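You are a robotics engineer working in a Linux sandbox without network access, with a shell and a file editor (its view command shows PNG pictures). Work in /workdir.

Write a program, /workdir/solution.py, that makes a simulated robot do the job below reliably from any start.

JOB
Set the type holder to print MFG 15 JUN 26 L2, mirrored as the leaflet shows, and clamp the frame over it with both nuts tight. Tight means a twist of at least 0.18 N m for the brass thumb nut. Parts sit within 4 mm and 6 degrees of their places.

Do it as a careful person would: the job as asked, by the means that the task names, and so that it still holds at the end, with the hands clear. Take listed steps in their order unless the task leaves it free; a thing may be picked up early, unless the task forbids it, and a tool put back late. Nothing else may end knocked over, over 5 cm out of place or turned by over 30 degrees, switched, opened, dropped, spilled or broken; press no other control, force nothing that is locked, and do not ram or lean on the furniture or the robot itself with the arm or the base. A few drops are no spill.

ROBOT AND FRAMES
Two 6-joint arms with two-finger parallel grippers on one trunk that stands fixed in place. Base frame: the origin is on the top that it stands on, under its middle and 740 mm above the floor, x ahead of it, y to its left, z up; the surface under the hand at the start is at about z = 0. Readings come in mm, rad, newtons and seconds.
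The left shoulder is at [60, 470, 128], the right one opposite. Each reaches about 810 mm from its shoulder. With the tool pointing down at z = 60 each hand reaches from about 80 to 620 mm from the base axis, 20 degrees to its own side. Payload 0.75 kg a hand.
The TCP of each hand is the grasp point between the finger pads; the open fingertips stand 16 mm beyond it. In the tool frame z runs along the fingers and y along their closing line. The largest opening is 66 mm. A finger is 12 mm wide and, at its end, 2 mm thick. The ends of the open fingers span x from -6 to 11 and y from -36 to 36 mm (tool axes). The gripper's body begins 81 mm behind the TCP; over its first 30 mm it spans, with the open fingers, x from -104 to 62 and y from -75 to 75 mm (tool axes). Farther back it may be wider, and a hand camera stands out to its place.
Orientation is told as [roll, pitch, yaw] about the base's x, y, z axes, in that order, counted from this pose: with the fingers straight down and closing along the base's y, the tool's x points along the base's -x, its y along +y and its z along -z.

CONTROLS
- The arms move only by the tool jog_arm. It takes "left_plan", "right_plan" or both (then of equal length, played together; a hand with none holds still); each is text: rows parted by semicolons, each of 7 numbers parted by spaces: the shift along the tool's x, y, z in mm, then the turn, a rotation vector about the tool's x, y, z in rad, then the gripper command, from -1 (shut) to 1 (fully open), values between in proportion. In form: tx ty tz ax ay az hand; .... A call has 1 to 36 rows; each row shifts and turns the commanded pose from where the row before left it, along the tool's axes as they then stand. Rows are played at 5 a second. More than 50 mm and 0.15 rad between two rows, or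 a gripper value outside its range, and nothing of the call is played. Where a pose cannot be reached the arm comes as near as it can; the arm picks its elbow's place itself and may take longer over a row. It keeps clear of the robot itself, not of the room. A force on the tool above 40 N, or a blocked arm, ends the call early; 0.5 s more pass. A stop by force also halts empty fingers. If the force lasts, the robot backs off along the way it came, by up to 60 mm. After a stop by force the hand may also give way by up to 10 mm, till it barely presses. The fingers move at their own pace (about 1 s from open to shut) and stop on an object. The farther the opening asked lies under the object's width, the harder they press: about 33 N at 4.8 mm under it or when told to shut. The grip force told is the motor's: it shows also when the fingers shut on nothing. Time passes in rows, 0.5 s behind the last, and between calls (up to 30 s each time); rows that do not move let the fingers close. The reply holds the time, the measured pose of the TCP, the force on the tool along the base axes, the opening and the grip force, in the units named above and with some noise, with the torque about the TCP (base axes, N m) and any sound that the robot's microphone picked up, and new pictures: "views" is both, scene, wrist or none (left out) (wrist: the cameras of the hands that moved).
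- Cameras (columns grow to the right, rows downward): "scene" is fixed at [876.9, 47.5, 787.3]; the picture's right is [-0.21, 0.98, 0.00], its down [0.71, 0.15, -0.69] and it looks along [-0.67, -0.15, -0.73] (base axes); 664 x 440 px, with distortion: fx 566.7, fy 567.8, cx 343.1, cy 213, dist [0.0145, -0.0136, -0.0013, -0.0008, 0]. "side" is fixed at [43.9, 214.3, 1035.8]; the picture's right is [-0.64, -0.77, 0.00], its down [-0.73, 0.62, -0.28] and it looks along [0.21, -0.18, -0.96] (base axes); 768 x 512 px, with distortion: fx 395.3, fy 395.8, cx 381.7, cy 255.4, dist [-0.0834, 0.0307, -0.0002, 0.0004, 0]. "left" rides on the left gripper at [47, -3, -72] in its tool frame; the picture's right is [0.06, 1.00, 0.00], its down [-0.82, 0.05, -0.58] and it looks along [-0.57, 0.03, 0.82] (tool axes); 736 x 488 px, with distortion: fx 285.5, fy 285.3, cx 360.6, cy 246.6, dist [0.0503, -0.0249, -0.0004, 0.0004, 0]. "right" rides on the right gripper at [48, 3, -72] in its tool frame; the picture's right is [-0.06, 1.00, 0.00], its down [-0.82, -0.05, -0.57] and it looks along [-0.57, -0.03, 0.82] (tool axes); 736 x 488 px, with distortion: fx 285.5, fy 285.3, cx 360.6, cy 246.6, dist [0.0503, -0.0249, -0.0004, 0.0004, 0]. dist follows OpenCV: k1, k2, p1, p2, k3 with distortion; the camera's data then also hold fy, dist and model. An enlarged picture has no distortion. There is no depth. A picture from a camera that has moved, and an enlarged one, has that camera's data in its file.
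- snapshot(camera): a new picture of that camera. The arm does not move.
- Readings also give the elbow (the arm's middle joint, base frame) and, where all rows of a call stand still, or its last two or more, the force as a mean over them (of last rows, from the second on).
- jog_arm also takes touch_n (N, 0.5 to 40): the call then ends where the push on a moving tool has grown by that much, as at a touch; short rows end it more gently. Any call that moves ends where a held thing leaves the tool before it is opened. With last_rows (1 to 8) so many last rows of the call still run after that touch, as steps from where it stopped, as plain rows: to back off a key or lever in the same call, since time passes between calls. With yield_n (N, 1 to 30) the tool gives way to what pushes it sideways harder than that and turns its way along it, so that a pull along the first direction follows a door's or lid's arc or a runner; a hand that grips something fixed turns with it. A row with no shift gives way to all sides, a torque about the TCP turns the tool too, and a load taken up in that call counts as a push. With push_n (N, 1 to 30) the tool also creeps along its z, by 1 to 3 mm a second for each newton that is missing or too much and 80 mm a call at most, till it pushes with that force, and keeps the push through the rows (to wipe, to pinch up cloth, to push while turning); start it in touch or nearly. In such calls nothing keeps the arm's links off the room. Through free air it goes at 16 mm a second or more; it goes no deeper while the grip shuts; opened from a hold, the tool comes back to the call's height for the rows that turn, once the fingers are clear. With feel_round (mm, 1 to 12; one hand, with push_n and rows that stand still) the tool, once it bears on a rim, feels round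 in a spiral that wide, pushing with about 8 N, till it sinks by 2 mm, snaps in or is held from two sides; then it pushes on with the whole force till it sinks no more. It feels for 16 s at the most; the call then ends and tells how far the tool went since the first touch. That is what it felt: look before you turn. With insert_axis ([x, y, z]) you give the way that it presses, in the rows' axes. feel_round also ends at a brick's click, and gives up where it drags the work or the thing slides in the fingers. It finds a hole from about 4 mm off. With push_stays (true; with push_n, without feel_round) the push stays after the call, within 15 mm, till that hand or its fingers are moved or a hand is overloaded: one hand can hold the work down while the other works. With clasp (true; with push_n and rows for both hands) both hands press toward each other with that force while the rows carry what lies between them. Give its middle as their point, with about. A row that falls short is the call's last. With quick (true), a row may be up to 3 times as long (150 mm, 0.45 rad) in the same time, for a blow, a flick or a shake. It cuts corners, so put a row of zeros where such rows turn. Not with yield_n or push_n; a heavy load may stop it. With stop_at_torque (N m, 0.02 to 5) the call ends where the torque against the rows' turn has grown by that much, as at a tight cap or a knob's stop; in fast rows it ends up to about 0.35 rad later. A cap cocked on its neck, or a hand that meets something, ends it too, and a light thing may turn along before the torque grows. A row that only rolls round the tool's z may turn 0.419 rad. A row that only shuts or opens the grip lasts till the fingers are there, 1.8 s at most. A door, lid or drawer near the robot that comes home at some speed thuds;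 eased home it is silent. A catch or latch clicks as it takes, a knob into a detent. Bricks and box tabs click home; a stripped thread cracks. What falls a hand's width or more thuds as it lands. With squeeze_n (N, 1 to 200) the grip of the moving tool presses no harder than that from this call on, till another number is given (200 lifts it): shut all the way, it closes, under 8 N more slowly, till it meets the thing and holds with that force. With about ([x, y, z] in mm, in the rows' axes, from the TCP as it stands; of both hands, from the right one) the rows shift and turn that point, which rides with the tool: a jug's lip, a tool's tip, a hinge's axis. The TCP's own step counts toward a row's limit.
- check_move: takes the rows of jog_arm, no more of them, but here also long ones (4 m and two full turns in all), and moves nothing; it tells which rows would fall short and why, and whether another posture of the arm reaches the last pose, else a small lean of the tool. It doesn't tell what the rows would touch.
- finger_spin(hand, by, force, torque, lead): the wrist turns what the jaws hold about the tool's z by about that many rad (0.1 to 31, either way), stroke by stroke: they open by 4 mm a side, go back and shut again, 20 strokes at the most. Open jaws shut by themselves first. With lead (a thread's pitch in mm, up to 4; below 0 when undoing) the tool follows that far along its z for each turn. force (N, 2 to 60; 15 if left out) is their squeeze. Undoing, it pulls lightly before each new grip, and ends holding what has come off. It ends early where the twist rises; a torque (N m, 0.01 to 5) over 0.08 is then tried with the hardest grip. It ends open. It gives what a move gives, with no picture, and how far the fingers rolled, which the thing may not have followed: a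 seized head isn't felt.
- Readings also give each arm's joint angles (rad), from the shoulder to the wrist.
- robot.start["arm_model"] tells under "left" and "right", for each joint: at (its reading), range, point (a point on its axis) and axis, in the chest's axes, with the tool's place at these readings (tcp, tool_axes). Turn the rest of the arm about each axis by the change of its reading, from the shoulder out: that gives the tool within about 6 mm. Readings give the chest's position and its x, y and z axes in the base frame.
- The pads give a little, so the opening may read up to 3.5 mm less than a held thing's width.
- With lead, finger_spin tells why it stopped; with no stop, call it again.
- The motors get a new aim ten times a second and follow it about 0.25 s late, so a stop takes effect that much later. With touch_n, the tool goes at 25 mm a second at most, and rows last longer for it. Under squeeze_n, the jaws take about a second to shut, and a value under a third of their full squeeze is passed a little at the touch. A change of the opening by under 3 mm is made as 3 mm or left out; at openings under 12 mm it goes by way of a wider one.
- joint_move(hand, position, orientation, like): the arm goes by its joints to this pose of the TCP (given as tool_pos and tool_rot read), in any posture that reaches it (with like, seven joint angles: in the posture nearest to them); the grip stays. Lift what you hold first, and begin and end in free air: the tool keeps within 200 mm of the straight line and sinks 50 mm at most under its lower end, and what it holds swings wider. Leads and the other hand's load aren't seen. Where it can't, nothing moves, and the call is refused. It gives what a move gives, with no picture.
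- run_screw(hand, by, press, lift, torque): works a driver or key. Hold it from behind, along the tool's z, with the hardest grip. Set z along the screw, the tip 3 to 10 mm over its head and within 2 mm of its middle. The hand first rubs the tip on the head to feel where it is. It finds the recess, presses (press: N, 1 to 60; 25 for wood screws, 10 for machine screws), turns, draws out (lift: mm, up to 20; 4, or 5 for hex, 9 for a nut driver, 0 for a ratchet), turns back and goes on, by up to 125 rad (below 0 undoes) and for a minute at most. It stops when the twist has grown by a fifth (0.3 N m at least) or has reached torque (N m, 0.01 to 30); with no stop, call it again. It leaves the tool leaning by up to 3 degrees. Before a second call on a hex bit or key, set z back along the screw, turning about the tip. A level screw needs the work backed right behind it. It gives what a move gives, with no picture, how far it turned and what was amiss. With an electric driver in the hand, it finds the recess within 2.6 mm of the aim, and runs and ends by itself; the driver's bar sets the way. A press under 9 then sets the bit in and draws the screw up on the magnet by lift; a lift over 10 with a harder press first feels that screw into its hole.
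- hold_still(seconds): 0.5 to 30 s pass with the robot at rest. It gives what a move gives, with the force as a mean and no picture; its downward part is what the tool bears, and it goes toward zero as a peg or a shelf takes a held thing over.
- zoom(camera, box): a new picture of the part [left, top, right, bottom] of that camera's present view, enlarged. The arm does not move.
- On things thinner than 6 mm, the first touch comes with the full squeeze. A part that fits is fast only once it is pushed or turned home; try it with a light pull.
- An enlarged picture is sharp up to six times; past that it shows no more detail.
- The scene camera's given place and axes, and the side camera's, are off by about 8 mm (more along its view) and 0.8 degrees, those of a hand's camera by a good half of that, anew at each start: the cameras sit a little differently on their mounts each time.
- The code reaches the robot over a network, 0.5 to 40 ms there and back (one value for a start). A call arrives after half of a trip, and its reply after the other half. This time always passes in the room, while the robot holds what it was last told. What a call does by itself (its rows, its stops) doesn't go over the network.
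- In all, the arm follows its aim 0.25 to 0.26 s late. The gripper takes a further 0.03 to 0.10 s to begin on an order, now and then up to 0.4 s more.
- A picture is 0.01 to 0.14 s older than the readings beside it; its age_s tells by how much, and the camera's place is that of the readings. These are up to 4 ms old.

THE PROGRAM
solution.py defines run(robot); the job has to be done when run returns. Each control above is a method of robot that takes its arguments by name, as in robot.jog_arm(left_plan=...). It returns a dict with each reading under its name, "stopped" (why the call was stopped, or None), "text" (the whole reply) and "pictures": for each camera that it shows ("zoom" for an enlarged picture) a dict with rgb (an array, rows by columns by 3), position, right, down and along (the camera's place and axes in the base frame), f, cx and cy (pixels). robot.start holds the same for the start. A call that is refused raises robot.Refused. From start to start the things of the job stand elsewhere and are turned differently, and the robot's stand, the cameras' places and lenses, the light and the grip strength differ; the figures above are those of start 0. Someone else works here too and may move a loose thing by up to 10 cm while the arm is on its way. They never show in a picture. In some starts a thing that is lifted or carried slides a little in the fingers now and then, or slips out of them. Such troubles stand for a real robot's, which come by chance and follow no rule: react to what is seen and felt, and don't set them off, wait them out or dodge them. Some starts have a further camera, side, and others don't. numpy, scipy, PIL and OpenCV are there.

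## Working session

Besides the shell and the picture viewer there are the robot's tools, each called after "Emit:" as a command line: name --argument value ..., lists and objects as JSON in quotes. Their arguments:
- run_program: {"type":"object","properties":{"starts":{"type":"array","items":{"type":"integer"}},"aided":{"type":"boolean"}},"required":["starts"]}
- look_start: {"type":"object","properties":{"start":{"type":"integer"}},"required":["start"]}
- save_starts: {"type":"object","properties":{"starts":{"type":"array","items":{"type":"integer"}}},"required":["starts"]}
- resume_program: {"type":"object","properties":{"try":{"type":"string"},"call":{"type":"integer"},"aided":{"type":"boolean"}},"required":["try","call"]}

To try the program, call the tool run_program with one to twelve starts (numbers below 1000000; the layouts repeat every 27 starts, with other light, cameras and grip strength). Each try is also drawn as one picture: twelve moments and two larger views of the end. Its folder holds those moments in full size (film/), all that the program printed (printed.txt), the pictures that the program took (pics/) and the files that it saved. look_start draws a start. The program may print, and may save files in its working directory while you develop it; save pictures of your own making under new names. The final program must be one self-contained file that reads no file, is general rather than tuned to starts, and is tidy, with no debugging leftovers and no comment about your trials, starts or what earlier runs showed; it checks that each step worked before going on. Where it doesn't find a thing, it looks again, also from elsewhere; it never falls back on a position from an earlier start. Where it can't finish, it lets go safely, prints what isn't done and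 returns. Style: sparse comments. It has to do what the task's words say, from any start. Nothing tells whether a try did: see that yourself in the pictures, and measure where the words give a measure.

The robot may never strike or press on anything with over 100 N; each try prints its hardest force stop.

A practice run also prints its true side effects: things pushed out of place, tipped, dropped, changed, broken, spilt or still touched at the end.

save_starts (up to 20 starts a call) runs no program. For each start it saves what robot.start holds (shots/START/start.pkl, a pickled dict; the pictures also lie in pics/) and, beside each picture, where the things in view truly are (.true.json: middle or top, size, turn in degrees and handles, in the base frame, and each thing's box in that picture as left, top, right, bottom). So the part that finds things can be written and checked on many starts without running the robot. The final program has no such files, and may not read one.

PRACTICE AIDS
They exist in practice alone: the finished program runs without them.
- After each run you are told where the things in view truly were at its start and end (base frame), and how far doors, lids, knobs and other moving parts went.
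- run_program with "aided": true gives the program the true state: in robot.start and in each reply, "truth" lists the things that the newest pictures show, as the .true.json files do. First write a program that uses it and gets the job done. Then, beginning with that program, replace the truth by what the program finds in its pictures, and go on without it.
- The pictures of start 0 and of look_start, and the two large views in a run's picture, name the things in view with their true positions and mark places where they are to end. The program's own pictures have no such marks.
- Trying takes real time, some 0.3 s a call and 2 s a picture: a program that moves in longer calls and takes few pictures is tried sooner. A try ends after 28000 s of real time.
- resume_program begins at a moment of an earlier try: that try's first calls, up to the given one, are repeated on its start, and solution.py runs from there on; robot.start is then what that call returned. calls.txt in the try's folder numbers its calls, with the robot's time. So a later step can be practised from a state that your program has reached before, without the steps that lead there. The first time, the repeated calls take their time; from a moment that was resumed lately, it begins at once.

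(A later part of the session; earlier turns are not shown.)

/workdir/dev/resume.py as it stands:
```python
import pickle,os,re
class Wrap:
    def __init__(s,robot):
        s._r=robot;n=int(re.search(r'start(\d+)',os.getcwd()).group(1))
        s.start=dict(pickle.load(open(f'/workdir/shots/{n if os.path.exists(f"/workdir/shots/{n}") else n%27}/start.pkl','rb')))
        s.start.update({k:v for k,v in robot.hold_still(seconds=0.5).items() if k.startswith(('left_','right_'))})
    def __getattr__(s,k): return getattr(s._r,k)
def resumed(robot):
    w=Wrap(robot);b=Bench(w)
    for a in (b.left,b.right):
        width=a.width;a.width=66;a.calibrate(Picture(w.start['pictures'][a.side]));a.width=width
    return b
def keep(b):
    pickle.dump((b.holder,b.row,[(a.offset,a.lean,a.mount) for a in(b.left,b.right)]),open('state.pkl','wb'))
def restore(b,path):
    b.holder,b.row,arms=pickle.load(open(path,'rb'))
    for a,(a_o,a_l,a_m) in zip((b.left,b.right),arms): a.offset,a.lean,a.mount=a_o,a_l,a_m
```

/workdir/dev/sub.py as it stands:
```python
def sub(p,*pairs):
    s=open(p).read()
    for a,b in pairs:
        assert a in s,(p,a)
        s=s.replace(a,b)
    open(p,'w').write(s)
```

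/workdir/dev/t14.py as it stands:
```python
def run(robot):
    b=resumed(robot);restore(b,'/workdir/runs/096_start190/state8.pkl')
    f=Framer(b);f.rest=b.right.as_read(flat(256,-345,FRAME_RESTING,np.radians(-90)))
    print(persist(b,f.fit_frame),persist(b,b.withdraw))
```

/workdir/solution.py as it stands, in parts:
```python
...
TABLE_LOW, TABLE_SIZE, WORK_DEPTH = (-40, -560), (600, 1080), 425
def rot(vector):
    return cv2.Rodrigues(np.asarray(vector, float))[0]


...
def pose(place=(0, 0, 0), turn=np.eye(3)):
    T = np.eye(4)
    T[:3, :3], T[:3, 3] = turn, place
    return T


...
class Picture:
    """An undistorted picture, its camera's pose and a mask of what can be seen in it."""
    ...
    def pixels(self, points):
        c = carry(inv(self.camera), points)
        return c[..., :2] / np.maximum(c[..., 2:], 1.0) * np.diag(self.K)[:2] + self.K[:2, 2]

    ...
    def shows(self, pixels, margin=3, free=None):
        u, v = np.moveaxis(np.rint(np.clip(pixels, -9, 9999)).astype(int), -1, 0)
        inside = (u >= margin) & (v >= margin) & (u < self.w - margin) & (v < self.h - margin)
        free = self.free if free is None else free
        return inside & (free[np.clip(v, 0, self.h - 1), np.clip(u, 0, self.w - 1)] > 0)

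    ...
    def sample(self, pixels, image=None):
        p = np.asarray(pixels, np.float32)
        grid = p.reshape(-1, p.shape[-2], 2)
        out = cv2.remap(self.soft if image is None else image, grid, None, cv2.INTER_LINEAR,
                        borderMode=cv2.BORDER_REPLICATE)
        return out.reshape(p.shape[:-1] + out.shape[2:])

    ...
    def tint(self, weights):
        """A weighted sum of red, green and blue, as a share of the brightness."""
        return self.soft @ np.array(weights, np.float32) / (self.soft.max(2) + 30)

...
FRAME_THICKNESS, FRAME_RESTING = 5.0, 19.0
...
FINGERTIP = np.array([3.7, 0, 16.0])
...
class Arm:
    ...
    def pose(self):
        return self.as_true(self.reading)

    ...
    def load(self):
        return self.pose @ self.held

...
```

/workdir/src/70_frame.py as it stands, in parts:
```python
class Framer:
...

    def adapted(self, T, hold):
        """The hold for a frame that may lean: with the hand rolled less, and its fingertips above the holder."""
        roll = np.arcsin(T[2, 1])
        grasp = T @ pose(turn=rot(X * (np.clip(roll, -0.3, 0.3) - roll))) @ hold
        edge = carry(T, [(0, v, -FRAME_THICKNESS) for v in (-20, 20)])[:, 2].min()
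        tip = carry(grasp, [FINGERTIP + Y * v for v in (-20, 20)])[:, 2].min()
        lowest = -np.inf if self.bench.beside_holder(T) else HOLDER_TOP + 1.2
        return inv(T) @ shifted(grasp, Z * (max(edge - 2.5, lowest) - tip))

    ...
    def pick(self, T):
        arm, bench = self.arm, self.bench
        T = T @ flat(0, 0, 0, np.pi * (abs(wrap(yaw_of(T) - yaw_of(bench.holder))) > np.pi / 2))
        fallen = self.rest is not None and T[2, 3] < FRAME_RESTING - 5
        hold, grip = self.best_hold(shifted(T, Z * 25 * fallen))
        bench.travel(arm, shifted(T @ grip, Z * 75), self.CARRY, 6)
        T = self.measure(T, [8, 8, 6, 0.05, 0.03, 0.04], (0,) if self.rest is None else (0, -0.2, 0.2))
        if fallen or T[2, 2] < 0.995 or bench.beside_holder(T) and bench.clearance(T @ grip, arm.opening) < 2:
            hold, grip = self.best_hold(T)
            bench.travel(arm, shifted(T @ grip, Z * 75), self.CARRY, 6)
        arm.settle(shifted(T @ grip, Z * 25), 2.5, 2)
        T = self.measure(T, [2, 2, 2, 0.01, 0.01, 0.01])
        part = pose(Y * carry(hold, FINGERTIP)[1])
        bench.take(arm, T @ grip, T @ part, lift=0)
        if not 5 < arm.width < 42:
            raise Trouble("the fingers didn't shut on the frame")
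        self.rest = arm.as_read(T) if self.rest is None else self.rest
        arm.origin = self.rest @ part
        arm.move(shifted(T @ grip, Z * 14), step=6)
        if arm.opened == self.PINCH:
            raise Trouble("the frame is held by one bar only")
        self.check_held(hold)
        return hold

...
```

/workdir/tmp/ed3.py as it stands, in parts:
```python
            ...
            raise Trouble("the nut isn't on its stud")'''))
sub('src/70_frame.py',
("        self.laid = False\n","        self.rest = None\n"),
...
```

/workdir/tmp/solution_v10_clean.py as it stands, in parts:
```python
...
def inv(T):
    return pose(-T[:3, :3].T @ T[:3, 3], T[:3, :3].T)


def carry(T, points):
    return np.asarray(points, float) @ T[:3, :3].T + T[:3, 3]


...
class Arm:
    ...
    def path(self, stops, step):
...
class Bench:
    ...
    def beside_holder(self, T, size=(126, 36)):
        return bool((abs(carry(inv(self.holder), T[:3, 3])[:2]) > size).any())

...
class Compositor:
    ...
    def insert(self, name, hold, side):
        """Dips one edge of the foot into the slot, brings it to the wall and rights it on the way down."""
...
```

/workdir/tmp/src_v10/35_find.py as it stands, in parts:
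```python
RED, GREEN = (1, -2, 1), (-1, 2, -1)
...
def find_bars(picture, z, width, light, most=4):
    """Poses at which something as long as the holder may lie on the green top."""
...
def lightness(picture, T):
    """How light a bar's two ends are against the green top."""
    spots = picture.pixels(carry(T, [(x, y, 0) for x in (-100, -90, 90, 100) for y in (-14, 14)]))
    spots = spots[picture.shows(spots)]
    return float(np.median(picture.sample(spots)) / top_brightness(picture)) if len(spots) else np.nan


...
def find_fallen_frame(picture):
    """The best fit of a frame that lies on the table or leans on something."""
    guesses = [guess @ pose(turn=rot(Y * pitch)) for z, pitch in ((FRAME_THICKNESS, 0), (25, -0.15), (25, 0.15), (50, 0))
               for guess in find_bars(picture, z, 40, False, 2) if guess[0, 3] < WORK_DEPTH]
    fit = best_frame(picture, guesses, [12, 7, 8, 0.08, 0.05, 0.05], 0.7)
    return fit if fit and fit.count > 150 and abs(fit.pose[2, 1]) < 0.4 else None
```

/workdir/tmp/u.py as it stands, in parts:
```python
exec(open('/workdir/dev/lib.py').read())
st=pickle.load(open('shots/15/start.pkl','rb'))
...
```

Emit:
resume_program --try "093_start190" --call 333

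```text
start 190: the program ran to its end; ended at 606 s after 173 calls; force stops 0; side effects: none; picture: runs/098_start190/film.png
truly, at the start (base frame, mm): mfg type middle [209.0, 279.0, 19.0], turned -73.0 degrees; figure one type middle [119.0, 191.0, 19.0], turned -73.0 degrees; figure five type middle [190.0, 152.0, 19.0], turned -73.0 degrees; june type middle [138.0, 318.0, 19.0], turned -73.0 degrees; figure two type middle [85.0, 301.0, 19.0], turned -73.0 degrees; figure six type middle [243.0, 168.0, 19.0], turned -73.0 degrees; letter l type middle [155.0, 263.0, 19.0], turned -73.0 degrees; figure two type middle [226.0, 224.0, 19.0], turned -73.0 degrees; clamp frame middle [256.0, -345.0, 17.0], turned -90.0 degrees; brass thumb nut middle [144.0, -135.0, 6.0], turned 90.0 degrees; brass thumb nut middle [34.0, -262.0, 6.0], turned -89.0 degrees; leaflet middle [454.0, 56.0, 133.0], turned -85.0 degrees; figure three type middle [192.0, 334.0, 19.0], turned -73.0 degrees; july type middle [172.0, 207.0, 19.0], turned -73.0 degrees; type case middle [164.0, 235.0, 6.0], turned -73.0 degrees; figure seven type middle [102.0, 246.0, 19.0], turned -73.0 degrees
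truly, at the end (base frame, mm): mfg type middle [235.0, -111.0, 39.0], turned -90.0 degrees; figure one type middle [235.0, -86.0, 39.0], turned -90.0 degrees; figure five type middle [235.0, -72.0, 39.0], turned -90.0 degrees; june type middle [235.0, -47.0, 39.0], turned -90.0 degrees; figure two type middle [235.0, 20.0, 39.0], turned -90.0 degrees; figure six type middle [235.0, -8.0, 39.0], turned -90.0 degrees; letter l type middle [235.0, 6.0, 39.0], turned -90.0 degrees; figure two type middle [235.0, -22.0, 39.0], turned -90.0 degrees; clamp frame middle [235.0, -49.0, 39.0], turned -90.0 degrees; brass thumb nut middle [144.0, -135.0, 6.0], turned 90.0 degrees; brass thumb nut middle [34.0, -262.0, 6.0], turned -89.0 degrees; figure three type middle [192.0, 334.0, 19.0], turned -73.0 degrees; frame rest middle [255.0, -345.0, 7.0], turned -90.0 degrees; july type middle [172.0, 207.0, 19.0], turned -73.0 degrees; type case middle [164.0, 235.0, 6.0], turned -73.0 degrees; figure seven type middle [102.0, 246.0, 19.0], turned -73.0 degrees
408  the frame is out of reach
424  the frame is out of reach
438  the frame is out of reach
453  the frame is out of reach
468  the frame is out of reach
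482  the frame is out of reach
503  the frame is held by one bar only
542 pick<fit_frame SLIP [ 254. -341.   42.]
542  
True True
```

Emit:
resume_program --try "093_start190" --call 338

```text
start 190: the program ran to its end; ended at 515 s after 91 calls; force stops 0; side effects: none; picture: runs/099_start190/film.png
truly, at the start (base frame, mm): mfg type middle [209.0, 279.0, 19.0], turned -73.0 degrees; figure one type middle [119.0, 191.0, 19.0], turned -73.0 degrees; figure five type middle [190.0, 152.0, 19.0], turned -73.0 degrees; june type middle [138.0, 318.0, 19.0], turned -73.0 degrees; figure two type middle [85.0, 301.0, 19.0], turned -73.0 degrees; figure six type middle [243.0, 168.0, 19.0], turned -73.0 degrees; letter l type middle [155.0, 263.0, 19.0], turned -73.0 degrees; figure two type middle [226.0, 224.0, 19.0], turned -73.0 degrees; clamp frame middle [256.0, -345.0, 17.0], turned -90.0 degrees; brass thumb nut middle [144.0, -135.0, 6.0], turned 90.0 degrees; brass thumb nut middle [34.0, -262.0, 6.0], turned -89.0 degrees; leaflet middle [454.0, 56.0, 133.0], turned -85.0 degrees; figure three type middle [192.0, 334.0, 19.0], turned -73.0 degrees; july type middle [172.0, 207.0, 19.0], turned -73.0 degrees; type case middle [164.0, 235.0, 6.0], turned -73.0 degrees; figure seven type middle [102.0, 246.0, 19.0], turned -73.0 degrees
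truly, at the end (base frame, mm): mfg type middle [235.0, -111.0, 39.0], turned -90.0 degrees; figure one type middle [235.0, -86.0, 39.0], turned -90.0 degrees; figure five type middle [235.0, -72.0, 39.0], turned -90.0 degrees; june type middle [235.0, -47.0, 39.0], turned -90.0 degrees; figure two type middle [235.0, 20.0, 39.0], turned -90.0 degrees; figure six type middle [235.0, -8.0, 39.0], turned -90.0 degrees; letter l type middle [235.0, 6.0, 39.0], turned -90.0 degrees; figure two type middle [235.0, -22.0, 39.0], turned -90.0 degrees; clamp frame middle [235.0, -49.0, 39.0], turned -90.0 degrees; brass thumb nut middle [144.0, -135.0, 6.0], turned 90.0 degrees; brass thumb nut middle [34.0, -262.0, 6.0], turned -89.0 degrees; figure three type middle [192.0, 334.0, 19.0], turned -73.0 degrees; frame rest middle [256.0, -345.0, 7.0], turned -90.0 degrees; july type middle [172.0, 207.0, 19.0], turned -73.0 degrees; type case middle [164.0, 235.0, 6.0], turned -73.0 degrees; figure seven type middle [102.0, 246.0, 19.0], turned -73.0 degrees
413  the frame is out of reach
438  the frame is held by one bar only
True True
```

```bash
cd /workdir && sed -n '/## fit_frame/,/^503 /p' runs/098_start190/log.txt | grep "pick<fit\|travel<pick\|!!!\|find_frame s0.9.* n2" | cut -c1-150 | head -n 42; grep -n -A14 "^def line_edges" src/30_models.py | cut -c1-160; N=$(grep "pick<fit" runs/098_start190/log.txt | sed -n 3p | awk '{print substr($1,4)}'); python3 tmp/cat.py tmp/a.png 2 1.0 $(printf "runs/098_start190/ov/%03d.jpg runs/098_start190/ov/%03d.jpg" $((N-1)) $N)
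```

```text
   fit27 find_bar<find_frame s0.93 n276 d[  0.9  -7.5 -11.2][ 2.7 -1.1 -1. ] e[0.7 0.2 0.9] H:[  3.2 -45.4 -28.2] [ 2.7 -1.1 -1.1]
408 r travel<pick at[173.8 -42.9  93.2] miss[0.2 1.8 1.9][ 0.1 -0.3  0.1] F[1.1 0.9 2.3] w20.5 g0 
   fit31 pick<fit_frame s0.62 n150 d[-3.9 -2.4 -0.3][0.4 0.3 1.7] e[1.4 0.1 0.7] H:[ -0.8 -47.6 -28.7] [ 3.  -0.9  0.6]
   fit32 pick<fit_frame s0.77 n227 d[-1.4 -2.1  1.1][3.7 0.6 1.9] e[1.4 0.2 0.8] H:[  1.7 -47.3 -26.8] [-5.1 -0.4  0.6]
   fit33 pick<fit_frame s0.73 n177 d[-0.3 -2.4  3. ][2.4 1.6 1.3] e[0.9 0.1 0.9] H:[  2.8 -48.5 -25.8] [16.6  0.1  0.5]
!!! the frame is out of reach
   fit50 find_bar<find_frame s0.90 n259 d[  0.6 -10.8  -8. ][ 4.   0.5 -0.7] e[0.7 0.2 0.9] H:[  2.9 -44.7 -25. ] [ 4.   0.5 -0.8]
424 r travel<pick at[175.3 -42.8  95.4] miss[1.2 2.  0.9][-0.  -0.5 -0.4] F[-0.1  0.7  4. ] w20.5 g0 
   fit54 pick<fit_frame s0.71 n180 d[-3.5 -2.8 -5.6][-0.5  0.5  1.6] e[1.2 0.1 1. ] H:[ -0.7 -47.1 -30.8] [3.6 0.9 0.8]
   fit55 pick<fit_frame s0.76 n227 d[-2.8 -1.7 -6.7][0.9 0.6 1.5] e[1.2 0.2 0.8] H:[  0.  -47.2 -31.4] [-6.6  1.3  0.6]
   fit56 pick<fit_frame s0.75 n193 d[-3.  -4.1 -5.2][1.4 1.2 1.4] e[0.9 0.1 0.9] H:[ -0.2 -47.3 -31.1] [16.9  1.3  0.6]
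!!! the frame is out of reach
438 r travel<pick at[173.4 -41.2  93.4] miss[0.8 2.8 1.2][ 0.1 -0.2 -0.5] F[1.5 1.8 4. ] w20.5 g0 
   fit76 pick<fit_frame s0.72 n164 d[-0.4 -0.8 -1.6][-3.4  1.2  2.2] e[1.3 0.1 1.4] H:[  2.  -47.7 -28.8] [-4.   0.3  0.9]
   fit77 pick<fit_frame s0.77 n215 d[ 1.  -0.9  0.5][3.4 0.4 2.2] e[1.5 0.3 1.2] H:[  3.4 -47.7 -26.6] [-8.7 -0.2  0.8]
   fit78 pick<fit_frame s0.73 n164 d[ 0.4 -1.9  0.5][4.2 1.3 1.7] e[1.  0.1 1.1] H:[  2.8 -48.9 -27.1] [15.1  0.1  0.6]
!!! the frame is out of reach
   fit95 find_bar<find_frame s0.90 n270 d[  0.6  -8.3 -11. ][ 2.2 -0.5 -1. ] e[0.7 0.2 1. ] H:[  2.9 -46.2 -28. ] [ 2.2 -0.5 -1.2]
453 r travel<pick at[174.4 -41.7  93.1] miss[1.6 2.9 1.6][ 0.2 -0.5 -0.6] F[0.4 0.8 3.5] w20.5 g0 
   fit99 pick<fit_frame s0.66 n162 d[-1.7 -1.7 -0.3][-0.4  0.6  1.7] e[1.3 0.1 0.8] H:[  1.2 -47.8 -28.4] [1.8 0.  0.5]
   fit100 pick<fit_frame s0.76 n226 d[-0.9 -1.5  0.7][3.7 0.3 1.8] e[1.2 0.2 0.7] H:[  2.  -47.5 -27. ] [-5.5  0.   0.6]
   fit101 pick<fit_frame s0.75 n185 d[-0.3 -2.1  2.1][2.6 1.  1.4] e[0.9 0.1 0.9] H:[  2.5 -48.7 -26.4] [16.3  0.2  0.5]
!!! the frame is out of reach
   fit118 find_bar<find_frame s0.91 n272 d[  0.2  -8.4 -10.4][ 2.2 -0.5 -1.1] e[0.7 0.2 1.2] H:[  2.4 -46.3 -27.4] [ 2.2 -0.5 -1.2]
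468 r travel<pick at[175.8 -42.2  94.7] miss[3.  1.9 2.7][ 0.1 -0.4 -0.7] F[0.4 1.4 3.6] w20.5 g0 
   fit122 pick<fit_frame s0.58 n153 d[-3.5 -1.7 -4.1][0.5 1.  1.7] e[1.2 0.1 0.7] H:[ -1.  -47.8 -31.6] [2.6 0.5 0.5]
   fit123 pick<fit_frame s0.75 n239 d[-1.4 -1.  -0.5][ 3.  -0.4  1.9] e[1.5 0.2 0.8] H:[  1.  -47.3 -27.8] [-6.3 -0.7  0.7]
   fit124 pick<fit_frame s0.75 n196 d[ 0.5 -1.9  1.8][2.7 1.  1.5] e[0.9 0.1 0.9] H:[  2.8 -48.6 -26.1] [16.3  0.2  0.5]
!!! the frame is out of reach
   fit141 find_bar<find_frame s0.91 n222 d[  0.7  -8.5 -10.6][-0.3 -0.3 -0.9] e[0.6 0.2 1. ] H:[  3.  -46.4 -27.6] [-0.3 -0.3 -1. ]
482 r travel<pick at[174.4 -42.6  93.2] miss[1.5 2.1 1.3][-0.1 -0.2 -0.9] F[1.2 1.2 3.4] w20.5 g0 
   fit145 pick<fit_frame s0.66 n155 d[-0.8 -1.6 -2.4][-2.6  1.1  1.9] e[1.4 0.1 1.4] H:[  2.2 -48.  -29.9] [-2.8  0.8  0.9]
   fit146 pick<fit_frame s0.76 n216 d[-0.2 -1.6 -0.4][ 3.7 -0.   1.8] e[1.4 0.2 0.9] H:[  2.7 -48.  -27.7] [-8.1 -0.   0.8]
   fit147 pick<fit_frame s0.75 n176 d[-0.1 -2.8  0.8][4.  0.7 1.5] e[0.9 0.1 1.1] H:[  2.8 -49.3 -27.3] [15.2  0.2  0.6]
!!! the frame is out of reach
496 r travel<pick at[174.9 -44.   91.2] miss[ 1.9  0.6 -0.6][ 0.  -0.1 -0.7] F[0.7 0.9 4.2] w20.5 g0 
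   fit168 pick<fit_frame s0.63 n146 d[ 0.  -2.  -0.7][-1.9  0.4  1.7] e[1.3 0.1 0.9] H:[  2.9 -48.4 -28.3] [-2.5  0.2  0.7]
   fit169 pick<fit_frame s0.75 n213 d[ 0.3 -1.7 -0.2][3.6 0.1 1.9] e[1.5 0.2 0.9] H:[  3.2 -48.1 -27.4] [-8.5  0.1  0.9]
   fit170 pick<fit_frame s0.77 n182 d[ 0.1 -2.9  1.3][4.6 0.7 1.5] e[1.  0.1 1.1] H:[  3.  -49.5 -26.9] [15.4  0.1  0.7]
497 r travel<pick at[168.2 -44.   91.6] miss[ 0.2  1.2 -0.6][-0.3 -0.3  0.6] F[ 2.  10.2 -1.3] w20.5 g0 
   fit171 pick<fit_frame s0.92 n188 d[-2.4  2.5  3.5][-0.   0.5 -0.4] e[0.8 0.  0.4] H:[  0.6 -48.  -22.9] [15.4  0.7  0.3]
503 r pick<fit_frame at[169.1 -44.5  30.5] miss[-0.4 -1.7 -4.7][-0.6  0.4 -0.7] F[-0.5 -0.2 -6. ] w10.0 g33 
226:def line_edges(row, holder=holder_edges):
227-    """The holder with the sorts of this row in it, each given by its name and place."""
228-    def edges(eye):
229-        line = np.array([(-SLOT_END, -BODY_SIDE - 1, 0), (SLOT_END, BODY_SIDE + 1, SORT_HEIGHT - SLOT_DEPTH)])
230-        found = unhidden(eye, holder(eye), [line], 9)
231-        for name, u in row:
232-            place = np.array([u, 0, -SLOT_DEPTH])
233-            found += list(np.array(glyph_edges(eye - place, name)).reshape(-1, 2, 3) + place)
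234-        return found
235-    return edges
236-
237-
238-def nut_corners():
239-    return np.array([point for z in (0, -NUT_HEIGHT) for point, _ in arc(0, 0, z, NUT_RADIUS)])
240-
```

View /workdir/tmp/a.png

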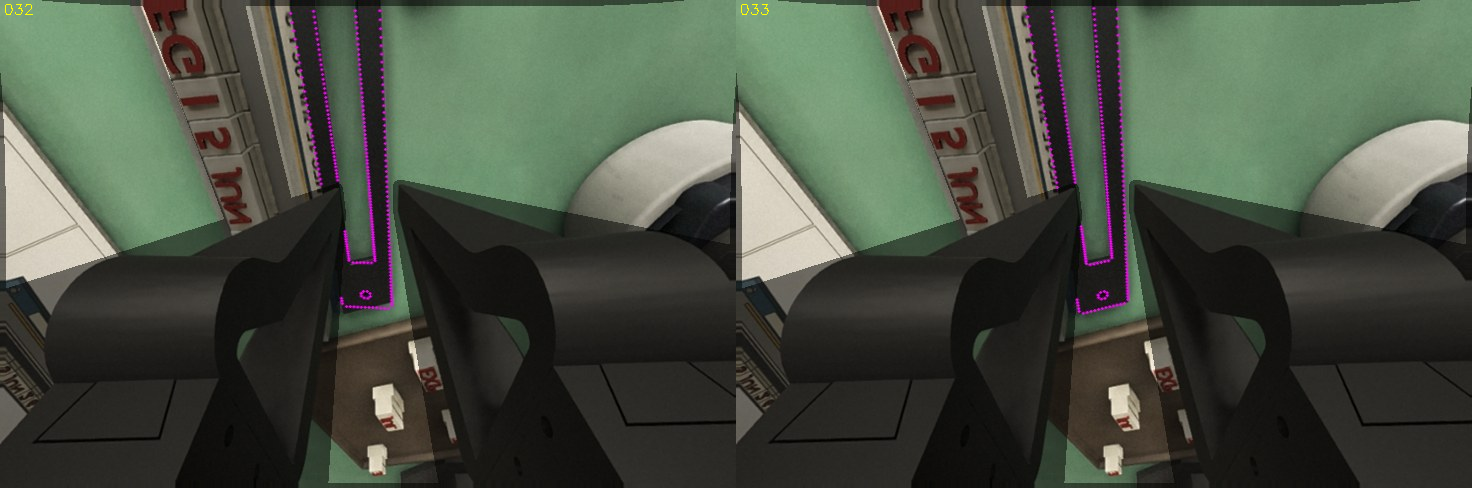

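```bash
cd /workdir && cat > tmp/ed.py <<'E'
import sys;sys.path.insert(0,'/workdir/dev')
from sub import sub
sub('src/70_frame.py',
('''    def adapted(self, T, hold):''','''    def rolls(self, T):
        """How the frame may lean at this place, the likeliest way first."""
        if self.rest is None:
            return [0]
        if self.bench.beside_holder(T) and not self.bench.beside_holder(T, (200, 58)):
            return [-0.27 * np.sign(carry(inv(self.bench.holder), T[:3, 3])[1]), 0]
        return [0, -0.2, 0.2]

    def adapted(self, T, hold):'''),
("0.05, 0.03, 0.04], (0,) if self.rest is None else (0, -0.2, 0.2))","0.05, 0.03, 0.04], self.rolls(T))"))
E
python3 tmp/ed.py; python3 dev/build.py dev/resume.py dev/t14.py dev/debug.py
```

```text
(no output)
```

Emit:
resume_program --try "093_start190" --call 333

```text
start 190: the program ran to its end; ended at 613 s after 196 calls; force stops 0; side effects: none; picture: runs/100_start190/film.png
truly, at the start (base frame, mm): mfg type middle [209.0, 279.0, 19.0], turned -73.0 degrees; figure one type middle [119.0, 191.0, 19.0], turned -73.0 degrees; figure five type middle [190.0, 152.0, 19.0], turned -73.0 degrees; june type middle [138.0, 318.0, 19.0], turned -73.0 degrees; figure two type middle [85.0, 301.0, 19.0], turned -73.0 degrees; figure six type middle [243.0, 168.0, 19.0], turned -73.0 degrees; letter l type middle [155.0, 263.0, 19.0], turned -73.0 degrees; figure two type middle [226.0, 224.0, 19.0], turned -73.0 degrees; clamp frame middle [256.0, -345.0, 17.0], turned -90.0 degrees; brass thumb nut middle [144.0, -135.0, 6.0], turned 90.0 degrees; brass thumb nut middle [34.0, -262.0, 6.0], turned -89.0 degrees; leaflet middle [454.0, 56.0, 133.0], turned -85.0 degrees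; figure three type middle [192.0, 334.0, 19.0], turned -73.0 degrees; july type middle [172.0, 207.0, 19.0], turned -73.0 degrees; type case middle [164.0, 235.0, 6.0], turned -73.0 degrees; figure seven type middle [102.0, 246.0, 19.0], turned -73.0 degrees
truly, at the end (base frame, mm): mfg type middle [235.0, -111.0, 39.0], turned -90.0 degrees; figure one type middle [235.0, -86.0, 39.0], turned -90.0 degrees; figure five type middle [235.0, -72.0, 39.0], turned -90.0 degrees; june type middle [235.0, -47.0, 39.0], turned -90.0 degrees; figure two type middle [235.0, 20.0, 39.0], turned -90.0 degrees; figure six type middle [235.0, -8.0, 39.0], turned -90.0 degrees; letter l type middle [235.0, 6.0, 39.0], turned -90.0 degrees; figure two type middle [235.0, -22.0, 39.0], turned -90.0 degrees; clamp frame middle [254.0, -348.0, 34.0], turned -92.0 degrees; brass thumb nut middle [145.0, -135.0, 6.0], turned 87.0 degrees; brass thumb nut middle [34.0, -262.0, 6.0], turned -89.0 degrees; figure three type middle [192.0, 334.0, 19.0], turned -73.0 degrees; frame rest middle [256.0, -345.0, 7.0], turned -90.0 degrees; july type middle [172.0, 207.0, 19.0], turned -73.0 degrees; type case middle [164.0, 235.0, 6.0], turned -73.0 degrees; figure seven type middle [102.0, 246.0, 19.0], turned -73.0 degrees
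415  the frame is held by one bar only
419 travel<put_down SLIP [ 184. -107.  113.]
448  the frame wasn't seen clearly
468  the frame wasn't found
485  the frame wasn't found
502  the frame wasn't found
519  the frame wasn't found
536  the frame wasn't found
562  the frame is held by one bar only
567 travel<put_down None [ 245. -338.   49.]
587  the frame is out of reach
608  the frame wasn't found
False True
```

Emit:
resume_program --try "093_start190" --call 341

```text
start 190: the program ran to its end; ended at 498 s after 75 calls; force stops 0; side effects: none; picture: runs/101_start190/film.png
truly, at the start (base frame, mm): mfg type middle [209.0, 279.0, 19.0], turned -73.0 degrees; figure one type middle [119.0, 191.0, 19.0], turned -73.0 degrees; figure five type middle [190.0, 152.0, 19.0], turned -73.0 degrees; june type middle [138.0, 318.0, 19.0], turned -73.0 degrees; figure two type middle [85.0, 301.0, 19.0], turned -73.0 degrees; figure six type middle [243.0, 168.0, 19.0], turned -73.0 degrees; letter l type middle [155.0, 263.0, 19.0], turned -73.0 degrees; figure two type middle [226.0, 224.0, 19.0], turned -73.0 degrees; clamp frame middle [256.0, -345.0, 17.0], turned -90.0 degrees; brass thumb nut middle [144.0, -135.0, 6.0], turned 90.0 degrees; brass thumb nut middle [34.0, -262.0, 6.0], turned -89.0 degrees; leaflet middle [454.0, 56.0, 133.0], turned -85.0 degrees; figure three type middle [192.0, 334.0, 19.0], turned -73.0 degrees; july type middle [172.0, 207.0, 19.0], turned -73.0 degrees; type case middle [164.0, 235.0, 6.0], turned -73.0 degrees; figure seven type middle [102.0, 246.0, 19.0], turned -73.0 degrees
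truly, at the end (base frame, mm): mfg type middle [235.0, -111.0, 39.0], turned -90.0 degrees; figure one type middle [235.0, -86.0, 39.0], turned -90.0 degrees; figure five type middle [235.0, -72.0, 39.0], turned -90.0 degrees; june type middle [235.0, -47.0, 39.0], turned -90.0 degrees; figure two type middle [235.0, 21.0, 39.0], turned -90.0 degrees; figure six type middle [235.0, -8.0, 39.0], turned -90.0 degrees; letter l type middle [235.0, 6.0, 39.0], turned -90.0 degrees; figure two type middle [235.0, -22.0, 39.0], turned -90.0 degrees; clamp frame middle [235.0, -50.0, 39.0], turned -90.0 degrees; brass thumb nut middle [144.0, -135.0, 6.0], turned 90.0 degrees; brass thumb nut middle [34.0, -262.0, 6.0], turned -89.0 degrees; figure three type middle [192.0, 334.0, 19.0], turned -73.0 degrees; frame rest middle [255.0, -345.0, 7.0], turned -90.0 degrees; july type middle [172.0, 207.0, 19.0], turned -73.0 degrees; type case middle [164.0, 235.0, 6.0], turned -73.0 degrees; figure seven type middle [102.0, 246.0, 19.0], turned -73.0 degrees
423  the frame is held by one bar only
True True
```

```bash
cd /workdir && grep -v "best_frame\|find_bar<" runs/100_start190/log.txt | awk '/^41[0-9] /||/^42[0-9] /||/^44[0-9] /||/^55[0-9] /||/^56[0-9] /||/^57[0-9] /||/pick<fit/' | cut -c1-185 | head -n 60
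```

```text
   fit31 pick<fit_frame s0.75 n186 d[ 0.2 -2.4  2.2][-0.3  1.4  1.2] e[1.  0.2 1. ] H:[  3.1 -48.6 -25.5] [17.3  0.1  0.5]
   fit32 pick<fit_frame s0.66 n165 d[-3.3 -2.1 -1.6][-0.1  0.4  1.6] e[1.3 0.1 0.7] H:[ -0.4 -47.7 -28.6] [ 2.  -0.6  0.6]
410 r settle<pick at[168.9 -46.1  45.3] miss[ 0.2 -0.7  1.8][-0.  -0.3 -0.1] F[-2.   1.4  2.7] w20.5 g0 
   fit33 pick<fit_frame s0.91 n190 d[-2.3  1.7  2.3][-0.1  0.8 -0.4] e[0.7 0.  0.3] H:[  0.9 -47.7 -22.9] [17.2  1.   0.2]
412 r settle<take at[170.6 -42.7  30.4] miss[1.  0.5 0.2][-0.1 -0.1  0.1] F[-1.5  0.9  2.9] w20.5 g0 
413 r settle<take at[170.6 -42.5  21.6] miss[1.  0.7 0.4][ 0.   0.1 -0.3] F[-0.1  1.9  5.5] w20.5 g0 
414 r take<pick at[170.4 -43.   20.9] miss[ 0.8  0.2 -0.3][ 0.   0.1 -0.3] F[-1.6  3.8  5.7] w10.0 g33 
415 r pick<fit_frame at[169.6 -44.9  31.3] miss[-0.  -1.7 -3.9][-0.1  0.3 -0.6] F[-1.6  0.1 -7.4] w10.0 g33 
416 l free_hands<persist at[245.  331.8 246.3] miss[-0. -0. -0.][-0.1 -0.1  0.1] F[-0.4  0.5 -1.1] w35.8 g0 
419 r travel<put_down at[ 184.4 -106.7  113.2] miss[ 0.  0. -0.][ 0.  0. -0.] F[-0.8 -1.5 -0.5] w0.0 g26 STOP stopped in row 10 (right hand): the held thing left the tool; the commanded
420 r free_hands<persist at[ 184.5 -106.7  113.2] miss[ 0.1  0.  -0. ][ 0.  0. -0.] F[ 0.5 -0.5  0.5] w21.0 g0 
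422 r rise<free_hands at[ 183.9 -107.5  127.1] miss[-0.6 -0.8 -2.9][-0.5  0.3 -0.1] F[-0.5 -0.6 -5.5] w21.0 g0 
423 r free_hands<persist at[ 184.  -107.3  127.4] miss[-0.5 -0.6 -2.6][-0.5  0.3  0. ] F[-0.6  0.8 -3.8] w36.0 g0 
426 r travel<above_holder at[233.4 -92.7 189.5] miss[-0.5 -0.1 -0.5][-0.  -0.1  0.1] F[-4.5 -6.1 -3.5] w36.0 g0 
441 r travel<overview at[ 226.2 -108.5  261.6] miss[ 0.5 -0.3  1.6][ 0.2 -0.5  0.1] F[-2.8 -9.8 -6.3] w36.0 g0 
445 r travel<pick at[438.  -22.3 111.2] miss[-4.2  7.5 12.2][ 1.  -0.4  0.2] F[4.3 5.4 4.8] w54.0 g0 
446 r settle<travel at[443.2 -30.4  87.9] miss[  1.   -0.6 -11.1][-0.8  0.7  0.1] F[0.1 1.7 4.8] w54.0 g0 
447 r settle<travel at[442.3 -31.9  92.3] miss[ 0.1 -2.1 -6.7][-0.7  0.6 -0. ] F[13.8 14.   0.8] w54.0 g0 
448 r settle<travel at[443.4 -31.6  99.1] miss[ 1.2 -1.8  0.1][-0.2 -0.2 -0.1] F[ 4.7  4.5 -3.4] w54.0 g0 
   fit67 pick<fit_frame s0.28 n83 d[-4.6 17.5 -4.7][-0.3  0.1 -1.1] e[2.  0.2 1.5] H:[-28.9 225.2 -23.8] [-0.1 -1.8  2.2]
   fit68 pick<fit_frame s0.30 n111 d[-3.9 11.2 -4.1][-0.6 -0.3  2.3] e[1.9 0.4 1.6] H:[-27.8 217.9 -25.2] [-11.8  -2.2   5.5]
   fit69 pick<fit_frame s0.34 n105 d[-2.1  9.5 -2.6][-0.2  0.8  5.4] e[2.  0.2 1.9] H:[-26.1 217.6 -19.7] [11.4 -1.3  8.9]
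551 r travel<pick at[143.6 -72.8  88.6] miss[-1.9  0.7 -0.9][-0.6 -0.4  0.4] F[0.1 1.1 2.6] w21.0 g0 
   fit279 pick<fit_frame s0.75 n170 d[-0.2 -0.5  0.3][ 1.  -1.1  2.3] e[2.4 0.2 0.9] H:[ 31.4 -77.5 -28.3] [-19.1   1.    0.4]
   fit280 pick<fit_frame s0.63 n145 d[-3.6  1.  -4.4][ 2.3 -1.8  1.7] e[2.9 0.5 1.2] H:[ 27.8 -78.4 -32.9] [-29.3   0.6   0.2]
   fit281 pick<fit_frame s0.51 n89 d[-5.7 -1.2 -2.1][-0.7 -1.3  2.2] e[2.9 0.2 1.1] H:[ 25.8 -78.4 -30.5] [-9.4  0.4  0.1]
553 r travel<pick at[143.3 -73.8  88.8] miss[-1.6 -0.  -1.4][-0.3 -0.2 -0.2] F[-5.2 -8.  -0.7] w21.0 g0 
554 r settle<pick at[146.6 -73.1  41.5] miss[1.7 0.7 1.3][0.2 0.1 0.3] F[-0.4  2.4  3.3] w21.0 g0 
   fit282 pick<fit_frame s0.90 n178 d[ 0.5 -2.5  0.8][-0.1 -0.3  0.2] e[0.9 0.1 0.4] H:[ 31.9 -79.6 -26.7] [-19.2   0.8   0.7]
555 r settle<take at[145.  -73.9  25.9] miss[2.2 0.4 0.1][-0.1 -0.1 -0.1] F[2.  1.6 3.2] w21.0 g0 
556 r settle<take at[143.2 -74.4  23.6] miss[ 0.4 -0.1 -2.2][ 0.  -0.1 -0.3] F[ 5.1  9.  -1.8] w21.0 g0 
557 r settle<take at[142.7 -73.7  19.2] miss[-0.1  0.6  2.4][ 0.1 -0.1  0.3] F[1.8 2.  2.6] w21.0 g0 
558 r settle<take at[142.4 -73.8  18.2] miss[-0.4  0.5  1.4][ 0.2 -0.1  0.3] F[2.  3.4 8.5] w21.0 g0 
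559 r settle<take at[142.4 -73.7  18.3] miss[-0.4  0.6  1.5][ 0.2 -0.1  0.1] F[1.5 1.5 9.4] w20.8 g0 
560 r take<pick at[143.1 -74.2  16.3] miss[ 0.3  0.1 -0.5][ 0.  -0.1  0. ] F[1.7 1.8 5.2] w8.5 g33 
562 r pick<fit_frame at[141.5 -77.   24.9] miss[-1.3 -2.7 -5.9][-0.6  0.4  0.1] F[-1.  -0.5 -6.6] w8.5 g33 
567 r travel<put_down at[ 245.4 -338.2   48.6] miss[ 0.  0. -0.][0. 0. 0.] F[-0.6 -2.1 19.7] w2.5 g32 STOP None M[0.06, 0.15, 0.05]
568 r free_hands<persist at[ 241.8 -339.1   43. ] miss[-3.6 -0.9 -5.6][-0.3  0.9 -0.2] F[-0.1  0.2  3.4] w20.5 g0 
571 r rise<free_hands at[ 238.7 -341.7  126.7] miss[-3.1 -2.6 -3.3][-0.6  0.6 -0.4] F[-1.7  0.5 -5.8] w20.5 g0 
572 r free_hands<persist at[ 238.9 -340.9  127.8] miss[-2.9 -1.8 -2.2][-0.4  0.6 -0.4] F[-0.5  0.1 -4.6] w35.5 g0 
576 r travel<above_holder at[237.1 -92.9 185.9] miss[ 3.2 -0.3 -4.1][-0.2  0.5 -0. ] F[-3.4 -9.3 -4.2] w35.5 g0 
```

View /workdir/runs/100_start190/film.png

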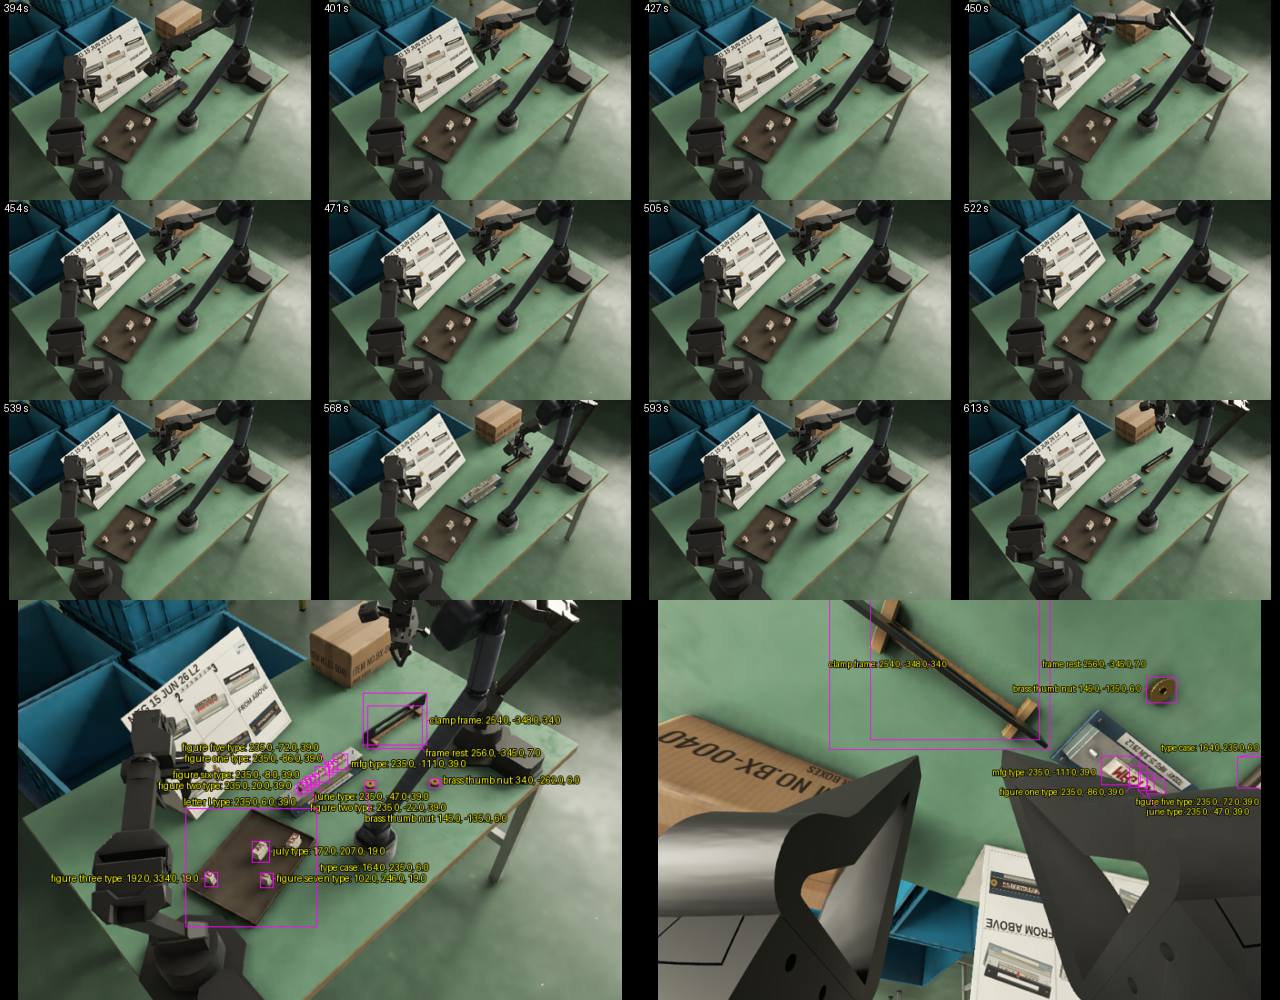

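```bash
cd /workdir && awk '/^426 /,/^445 /' runs/100_start190/log.txt | grep "s0.[5-9]\|travel" | cut -c1-160 | tail -n 16; sed -n 156,171p src/35_find.py; grep -n "WORK_DEPTH *=\|WORK_DEPTH.*=" src/*.py | head -3; grep -n -A6 "^def greenness\|^def top_brightness\|^def pale" src/*.py | cut -c1-170
```

```text
   fit44 find_bar<find_frame s0.52 n61 d[-2.3 -1.1 -1. ][ 0.1  0.  -1.2] e[4.7 2.1 6.3] H:[ 120.  -159.8  -18. ] [ 0.1  0.  12.1]
   fit47 find_bar<find_frame s0.68 n133 d[ 1.8 -2.4  2.6][0.1 0.  3.6] e[1.  1.  4.5] H:[-267.6 -143.2  -14.4] [ 0.1  0.  16.9]
431 r travel<overview at[ 272.2 -330.3  259.9] miss[ 0.5 -0.9 -0.1][ 0.7 -0.1 -0.5] F[4.5 4.5 3.3] w36.0 g0 
   fit50 find_bar<find_frame s0.56 n81 d[ -6.5  -4.6 -15.6][-0.6 -2.3  4. ] e[4.8 0.7 5.4] H:[330.5 327.8 -32.6] [ -2.2  -1.3 -86.1]
434 r travel<overview at[ 202.2 -224.5  260.3] miss[-0.3 -1.   0.3][-0.1 -0.3  0.2] F[-2.2 -6.4 -5.5] w36.0 g0 
   fit52 find_bar<find_frame s0.54 n147 d[ -3.    1.9 -23. ][-0.  -0.3 -2.2] e[0.4 0.1 1.3] H:[ 31.2 -76.1 -40. ] [-0.  -0.3 -2.3]
   fit53 best_frame<find_fallen_frame s0.57 n120 d[ 0.2 -3.2 -5.1][12.3 -0.8 -0.2] e[4.4 4.4 4.6] H:[-172.8  -58.7  -36.1] [ 10.1  -8.4 -72.1]
   fit55 best_frame<find_fallen_frame s0.71 n136 d[-1.9  2.9  5.3][-8.9  4.1  3. ] e[4.  4.  3.8] H:[-143.9  -66.1   -6.1] [-10.6   1.9 -69.6]
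   fit57 best_frame<find_fallen_frame s0.57 n114 d[ 1.2 -3.8 -6.4][17.8 -5.8 -3.3] e[3.6 4.4 4.9] H:[-149.3  -70.9  -17.5] [ 16.9  -8.7 -76.1]
   fit58 best_frame<find_fallen_frame s0.58 n137 d[24.4  0.2  1.7][-9.8 -5.1 -4.6] e[2.6 3.7 4.2] H:[-162.   -28.7  -12.9] [ -6.6   9.4 -75.7]
   fit59 best_frame<find_fallen_frame s0.62 n85 d[ 3.2 -4.7  5.6][ 1.6 -0.1 -1. ] e[4.1 4.4 4.6] H:[-121.3  -86.1   19.6] [  1.4  -1.1 -73.2]
437 r travel<overview at[ 394.6 -260.   257.1] miss[ 0.3  0.8 -2.9][-0.   0.9  0. ] F[-10.3  -5.4  -6.1] w36.0 g0 
   fit62 best_frame<find_fallen_frame s0.50 n149 d[  6.    3.2 -22.3][-18.8  -3.9   3.3] e[2.4 0.7 4.4] H:[-23.3 165.4 -53.3] [-18.8  -3.9   3.2]
441 r travel<overview at[ 226.2 -108.5  261.6] miss[ 0.5 -0.3  1.6][ 0.2 -0.5  0.1] F[-2.8 -9.8 -6.3] w36.0 g0 
   fit64 find_bar<find_frame s0.82 n84 d[-2.3 -2.2 -2. ][ 0.2 -1.8  3.5] e[1.1 4.6 5.5] H:[-23.4 207.9 -19. ] [ 0.2 -1.8  3.3]
445 r travel<pick at[438.  -22.3 111.2] miss[-4.2  7.5 12.2][ 1.  -0.4  0.2] F[4.3 5.4 4.8] w54.0 g0 
def find_bar(picture, model, z, width, light, slack):
    """The best fit of the holder (light) or the frame (dark); the camera may be turned by slack."""
    fits = []
    for guess in find_bars(picture, z - 0.1 * width, width, light):
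        guess[2, 3] = z
        if (lightness(picture, guess) > 0.75) == light:
            fit = Fit(picture, model, guess, [12, 7, 5 + 150 * slack, slack, slack, 0.05]).search()
            if fit.score > 0.72 and fit.count > 70 and (lightness(picture, fit.pose) > 0.75) == light:
                fits.append(fit)
    return max(fits, key=lambda fit: fit.score * fit.count, default=None)


def find_holder(picture, slack=0.015):
    return find_bar(picture, holder_edges, HOLDER_TOP, 76, True, slack)


src/10_geo.py:16:TABLE_LOW, TABLE_SIZE, WORK_DEPTH = (-40, -560), (600, 1080), 425
src/35_find.py:91:def greenness(picture):
src/35_find.py-92-    """How much each pixel has the colour of the bare top."""
src/35_find.py-93-    return picture.tint(GREEN) * (yellowness(picture) < 0.2)
src/35_find.py-94-
src/35_find.py-95-
src/35_find.py:96:def pale(picture):
src/35_find.py-97-    return (picture.soft.min(2) > 0.9 * top_brightness(picture)) & (picture.tint(GREEN) < 0.1)
src/35_find.py-98-
src/35_find.py-99-
src/35_find.py-100-def find_nuts(picture, level=0.0):
src/35_find.py-101-    """Fits of the nuts in view that lie flat at this level."""
src/35_find.py-102-    yellow, green, found = yellowness(picture), picture.tint(GREEN), []
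--
src/35_find.py:123:def top_brightness(picture):
src/35_find.py-124-    table = picture.soft[(picture.tint(GREEN) > 0.15) & (picture.free > 0)]
src/35_find.py-125-    return np.median(table.mean(1)) if len(table) else np.nan
src/35_find.py-126-
src/35_find.py-127-
src/35_find.py-128-def find_bars(picture, z, width, light, most=4):
src/35_find.py-129-    """Poses at which something as long as the holder may lie on the green top."""
```

```bash
cd /workdir && cat > tmp/ed.py <<'E'
import sys;sys.path.insert(0,'/workdir/dev')
from sub import sub
sub('src/35_find.py',
('''def find_bar(picture, model''','''def on_table(picture, T):
    """Whether green top shows round a bar, unlike round one printed in the leaflet."""
    spots = picture.pixels(carry(T, [(x, y, 0) for x in range(-120, 121, 20) for y in (-55, -35, 35, 55)]))
    spots = spots[picture.shows(spots)]
    return len(spots) > 0 and (picture.sample(spots, picture.tint(GREEN)) > 0.08).mean() > 0.15


def find_bar(picture, model'''),
("and (lightness(picture, fit.pose) > 0.75) == light:\n                fits","and (lightness(picture, fit.pose) > 0.75) == light and on_table(picture, fit.pose):\n                fits"),
('''    guesses = [guess @ pose(turn=rot(Y * pitch)) for z, pitch in ((FRAME_THICKNESS, 0), (25, -0.15), (25, 0.15), (50, 0))
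               for guess in find_bars(picture, z, 40, False, 2) if guess[0, 3] < WORK_DEPTH]
''','''    leans = [(FRAME_THICKNESS, 0 * X), (11, -0.3 * X), (11, 0.3 * X), (25, -0.15 * Y), (25, 0.15 * Y), (50, 0 * X)]
    guesses = [guess @ pose(turn=rot(lean)) for z, lean in leans
               for guess in find_bars(picture, z, 40, False, 3) if guess[0, 3] < WORK_DEPTH]
'''),
("if fit and fit.count > 150 and abs(fit.pose[2, 1]) < 0.4 else","if fit and fit.count > 150 and abs(fit.pose[2, 1]) < 0.4 and on_table(picture, fit.pose) else"))
sub('src/70_frame.py',
('''        edge = carry(T, [(0, v, -FRAME_THICKNESS) for v in (-20, 20)])[:, 2].min()
        tip = carry(grasp, [FINGERTIP + Y * v for v in (-20, 20)])[:, 2].min()
''','''        bar = carry(hold, FINGERTIP)[1]
        sides = (bar - 20, 20 - bar) if bar > 0 else (-20 - bar, 20 + bar)
        edge = carry(T, [(0, bar + v, -FRAME_THICKNESS) for v in sides])[:, 2].min()
        tip = carry(grasp, [FINGERTIP + Y * v for v in sides])[:, 2].min()
'''),
('''        sides = (bar - 20, 20 - bar) if bar > 0 else (-20 - bar, 20 + bar)
''','''        sides = abs(bar) - 20, 20 - abs(bar)
'''))
E
python3 tmp/ed.py; python3 dev/build.py; cat dev/lib.py | head -30; cat > tmp/tf.py <<'E'
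import sys,pickle,glob,json,time
sys.path.insert(0,'/workdir')
from solution import *
import solution as S
from PIL import Image
np.set_printoptions(precision=1,suppress=True)
def share(p,T):
    s=p.pixels(carry(T,[(x,y,0) for x in range(-120,121,20) for y in(-55,-35,35,55)]));s=s[p.shows(s)]
    return round(float((p.sample(s,p.tint(GREEN))>0.08).mean()),2)
S.on_table=lambda p,T:True
out=[]
for n in range(40):
    st=pickle.load(open(f'shots/{n}/start.pkl','rb'))
    for c,d in st['pictures'].items():
        p=Picture(d);sl=0.015 if c in('scene','side') else 0.04
        for nm,f in(('F',find_frame),('H',find_holder)):
            fit=f(p,sl)
            if fit: out.append((share(p,fit.pose),n,c,nm,fit.pose[:2,3].round().tolist()))
out.sort();print(len(out));[print(o) for o in out[:10]]
E
timeout 560 python3 tmp/tf.py
```

```text
import glob,pickle,json,sys,time
for _f in sorted(glob.glob('/workdir/src/*.py')): exec(compile(open(_f).read(),_f,'exec'))
np.set_printoptions(precision=2,suppress=True,linewidth=200)
def loadpic(path):
    d=json.load(open(path[:-4]+'.json')); d['rgb']=cv2.imread(path)[:,:,::-1].copy(); return d
def readpose(r,h): return pose(r[h+'_tool_pos'],Rotation.from_euler('xyz',r[h+'_tool_rot']).as_matrix()@FINGERS_DOWN)
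def overlay(pic,items,im=None,col=(0,0,255)):
    if im is None:
        im=pic.rgb[:,:,::-1].copy()
    for model,T in items:
        for e in np.array(model(carry(inv(T),pic.eye)),float):
            P=carry(T,e[0]+(e[1]-e[0])*np.linspace(0,1,8)[:,None]);P=P[carry(inv(pic.camera),P)[:,2]>5]
            if len(P)>1: cv2.polylines(im,[np.round(np.clip(pic.pixels(P),-3000,3000)*16).astype(np.int32)],False,col,1,cv2.LINE_AA,4)
    return im
def tile(ims,cols,sc=1,out='/workdir/tmp/a.png',labels=None):
    ims=[cv2.resize(i,None,fx=sc,fy=sc,interpolation=cv2.INTER_AREA if sc<1 else cv2.INTER_CUBIC) for i in ims]
    H=max(i.shape[0] for i in ims);W=max(i.shape[1] for i in ims);rows=(len(ims)+cols-1)//cols
    c=np.zeros((rows*H,cols*W,3),np.uint8)
    for k,i in enumerate(ims):
        i=np.ascontiguousarray(i)
        if labels: cv2.putText(i,str(labels[k]),(3,14),0,0.45,(0,255,255),1)
        c[k//cols*H:k//cols*H+i.shape[0],k%cols*W:k%cols*W+i.shape[1]]=i
    cv2.imwrite(out,c)
155
(0.33, 7, 'side', 'H', [238.0, -54.0])
(0.41, 8, 'left', 'H', [261.0, -40.0])
(0.44, 10, 'side', 'H', [289.0, -8.0])
(0.46, 2, 'side', 'H', [237.0, -57.0])
(0.46, 35, 'left', 'H', [248.0, -49.0])
(0.5, 33, 'side', 'H', [270.0, -12.0])
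(0.5, 34, 'left', 'H', [242.0, -60.0])
(0.54, 5, 'scene', 'F', [324.0, -56.0])
(0.56, 8, 'scene', 'H', [230.0, -57.0])
(0.58, 9, 'right', 'H', [276.0, -4.0])
```

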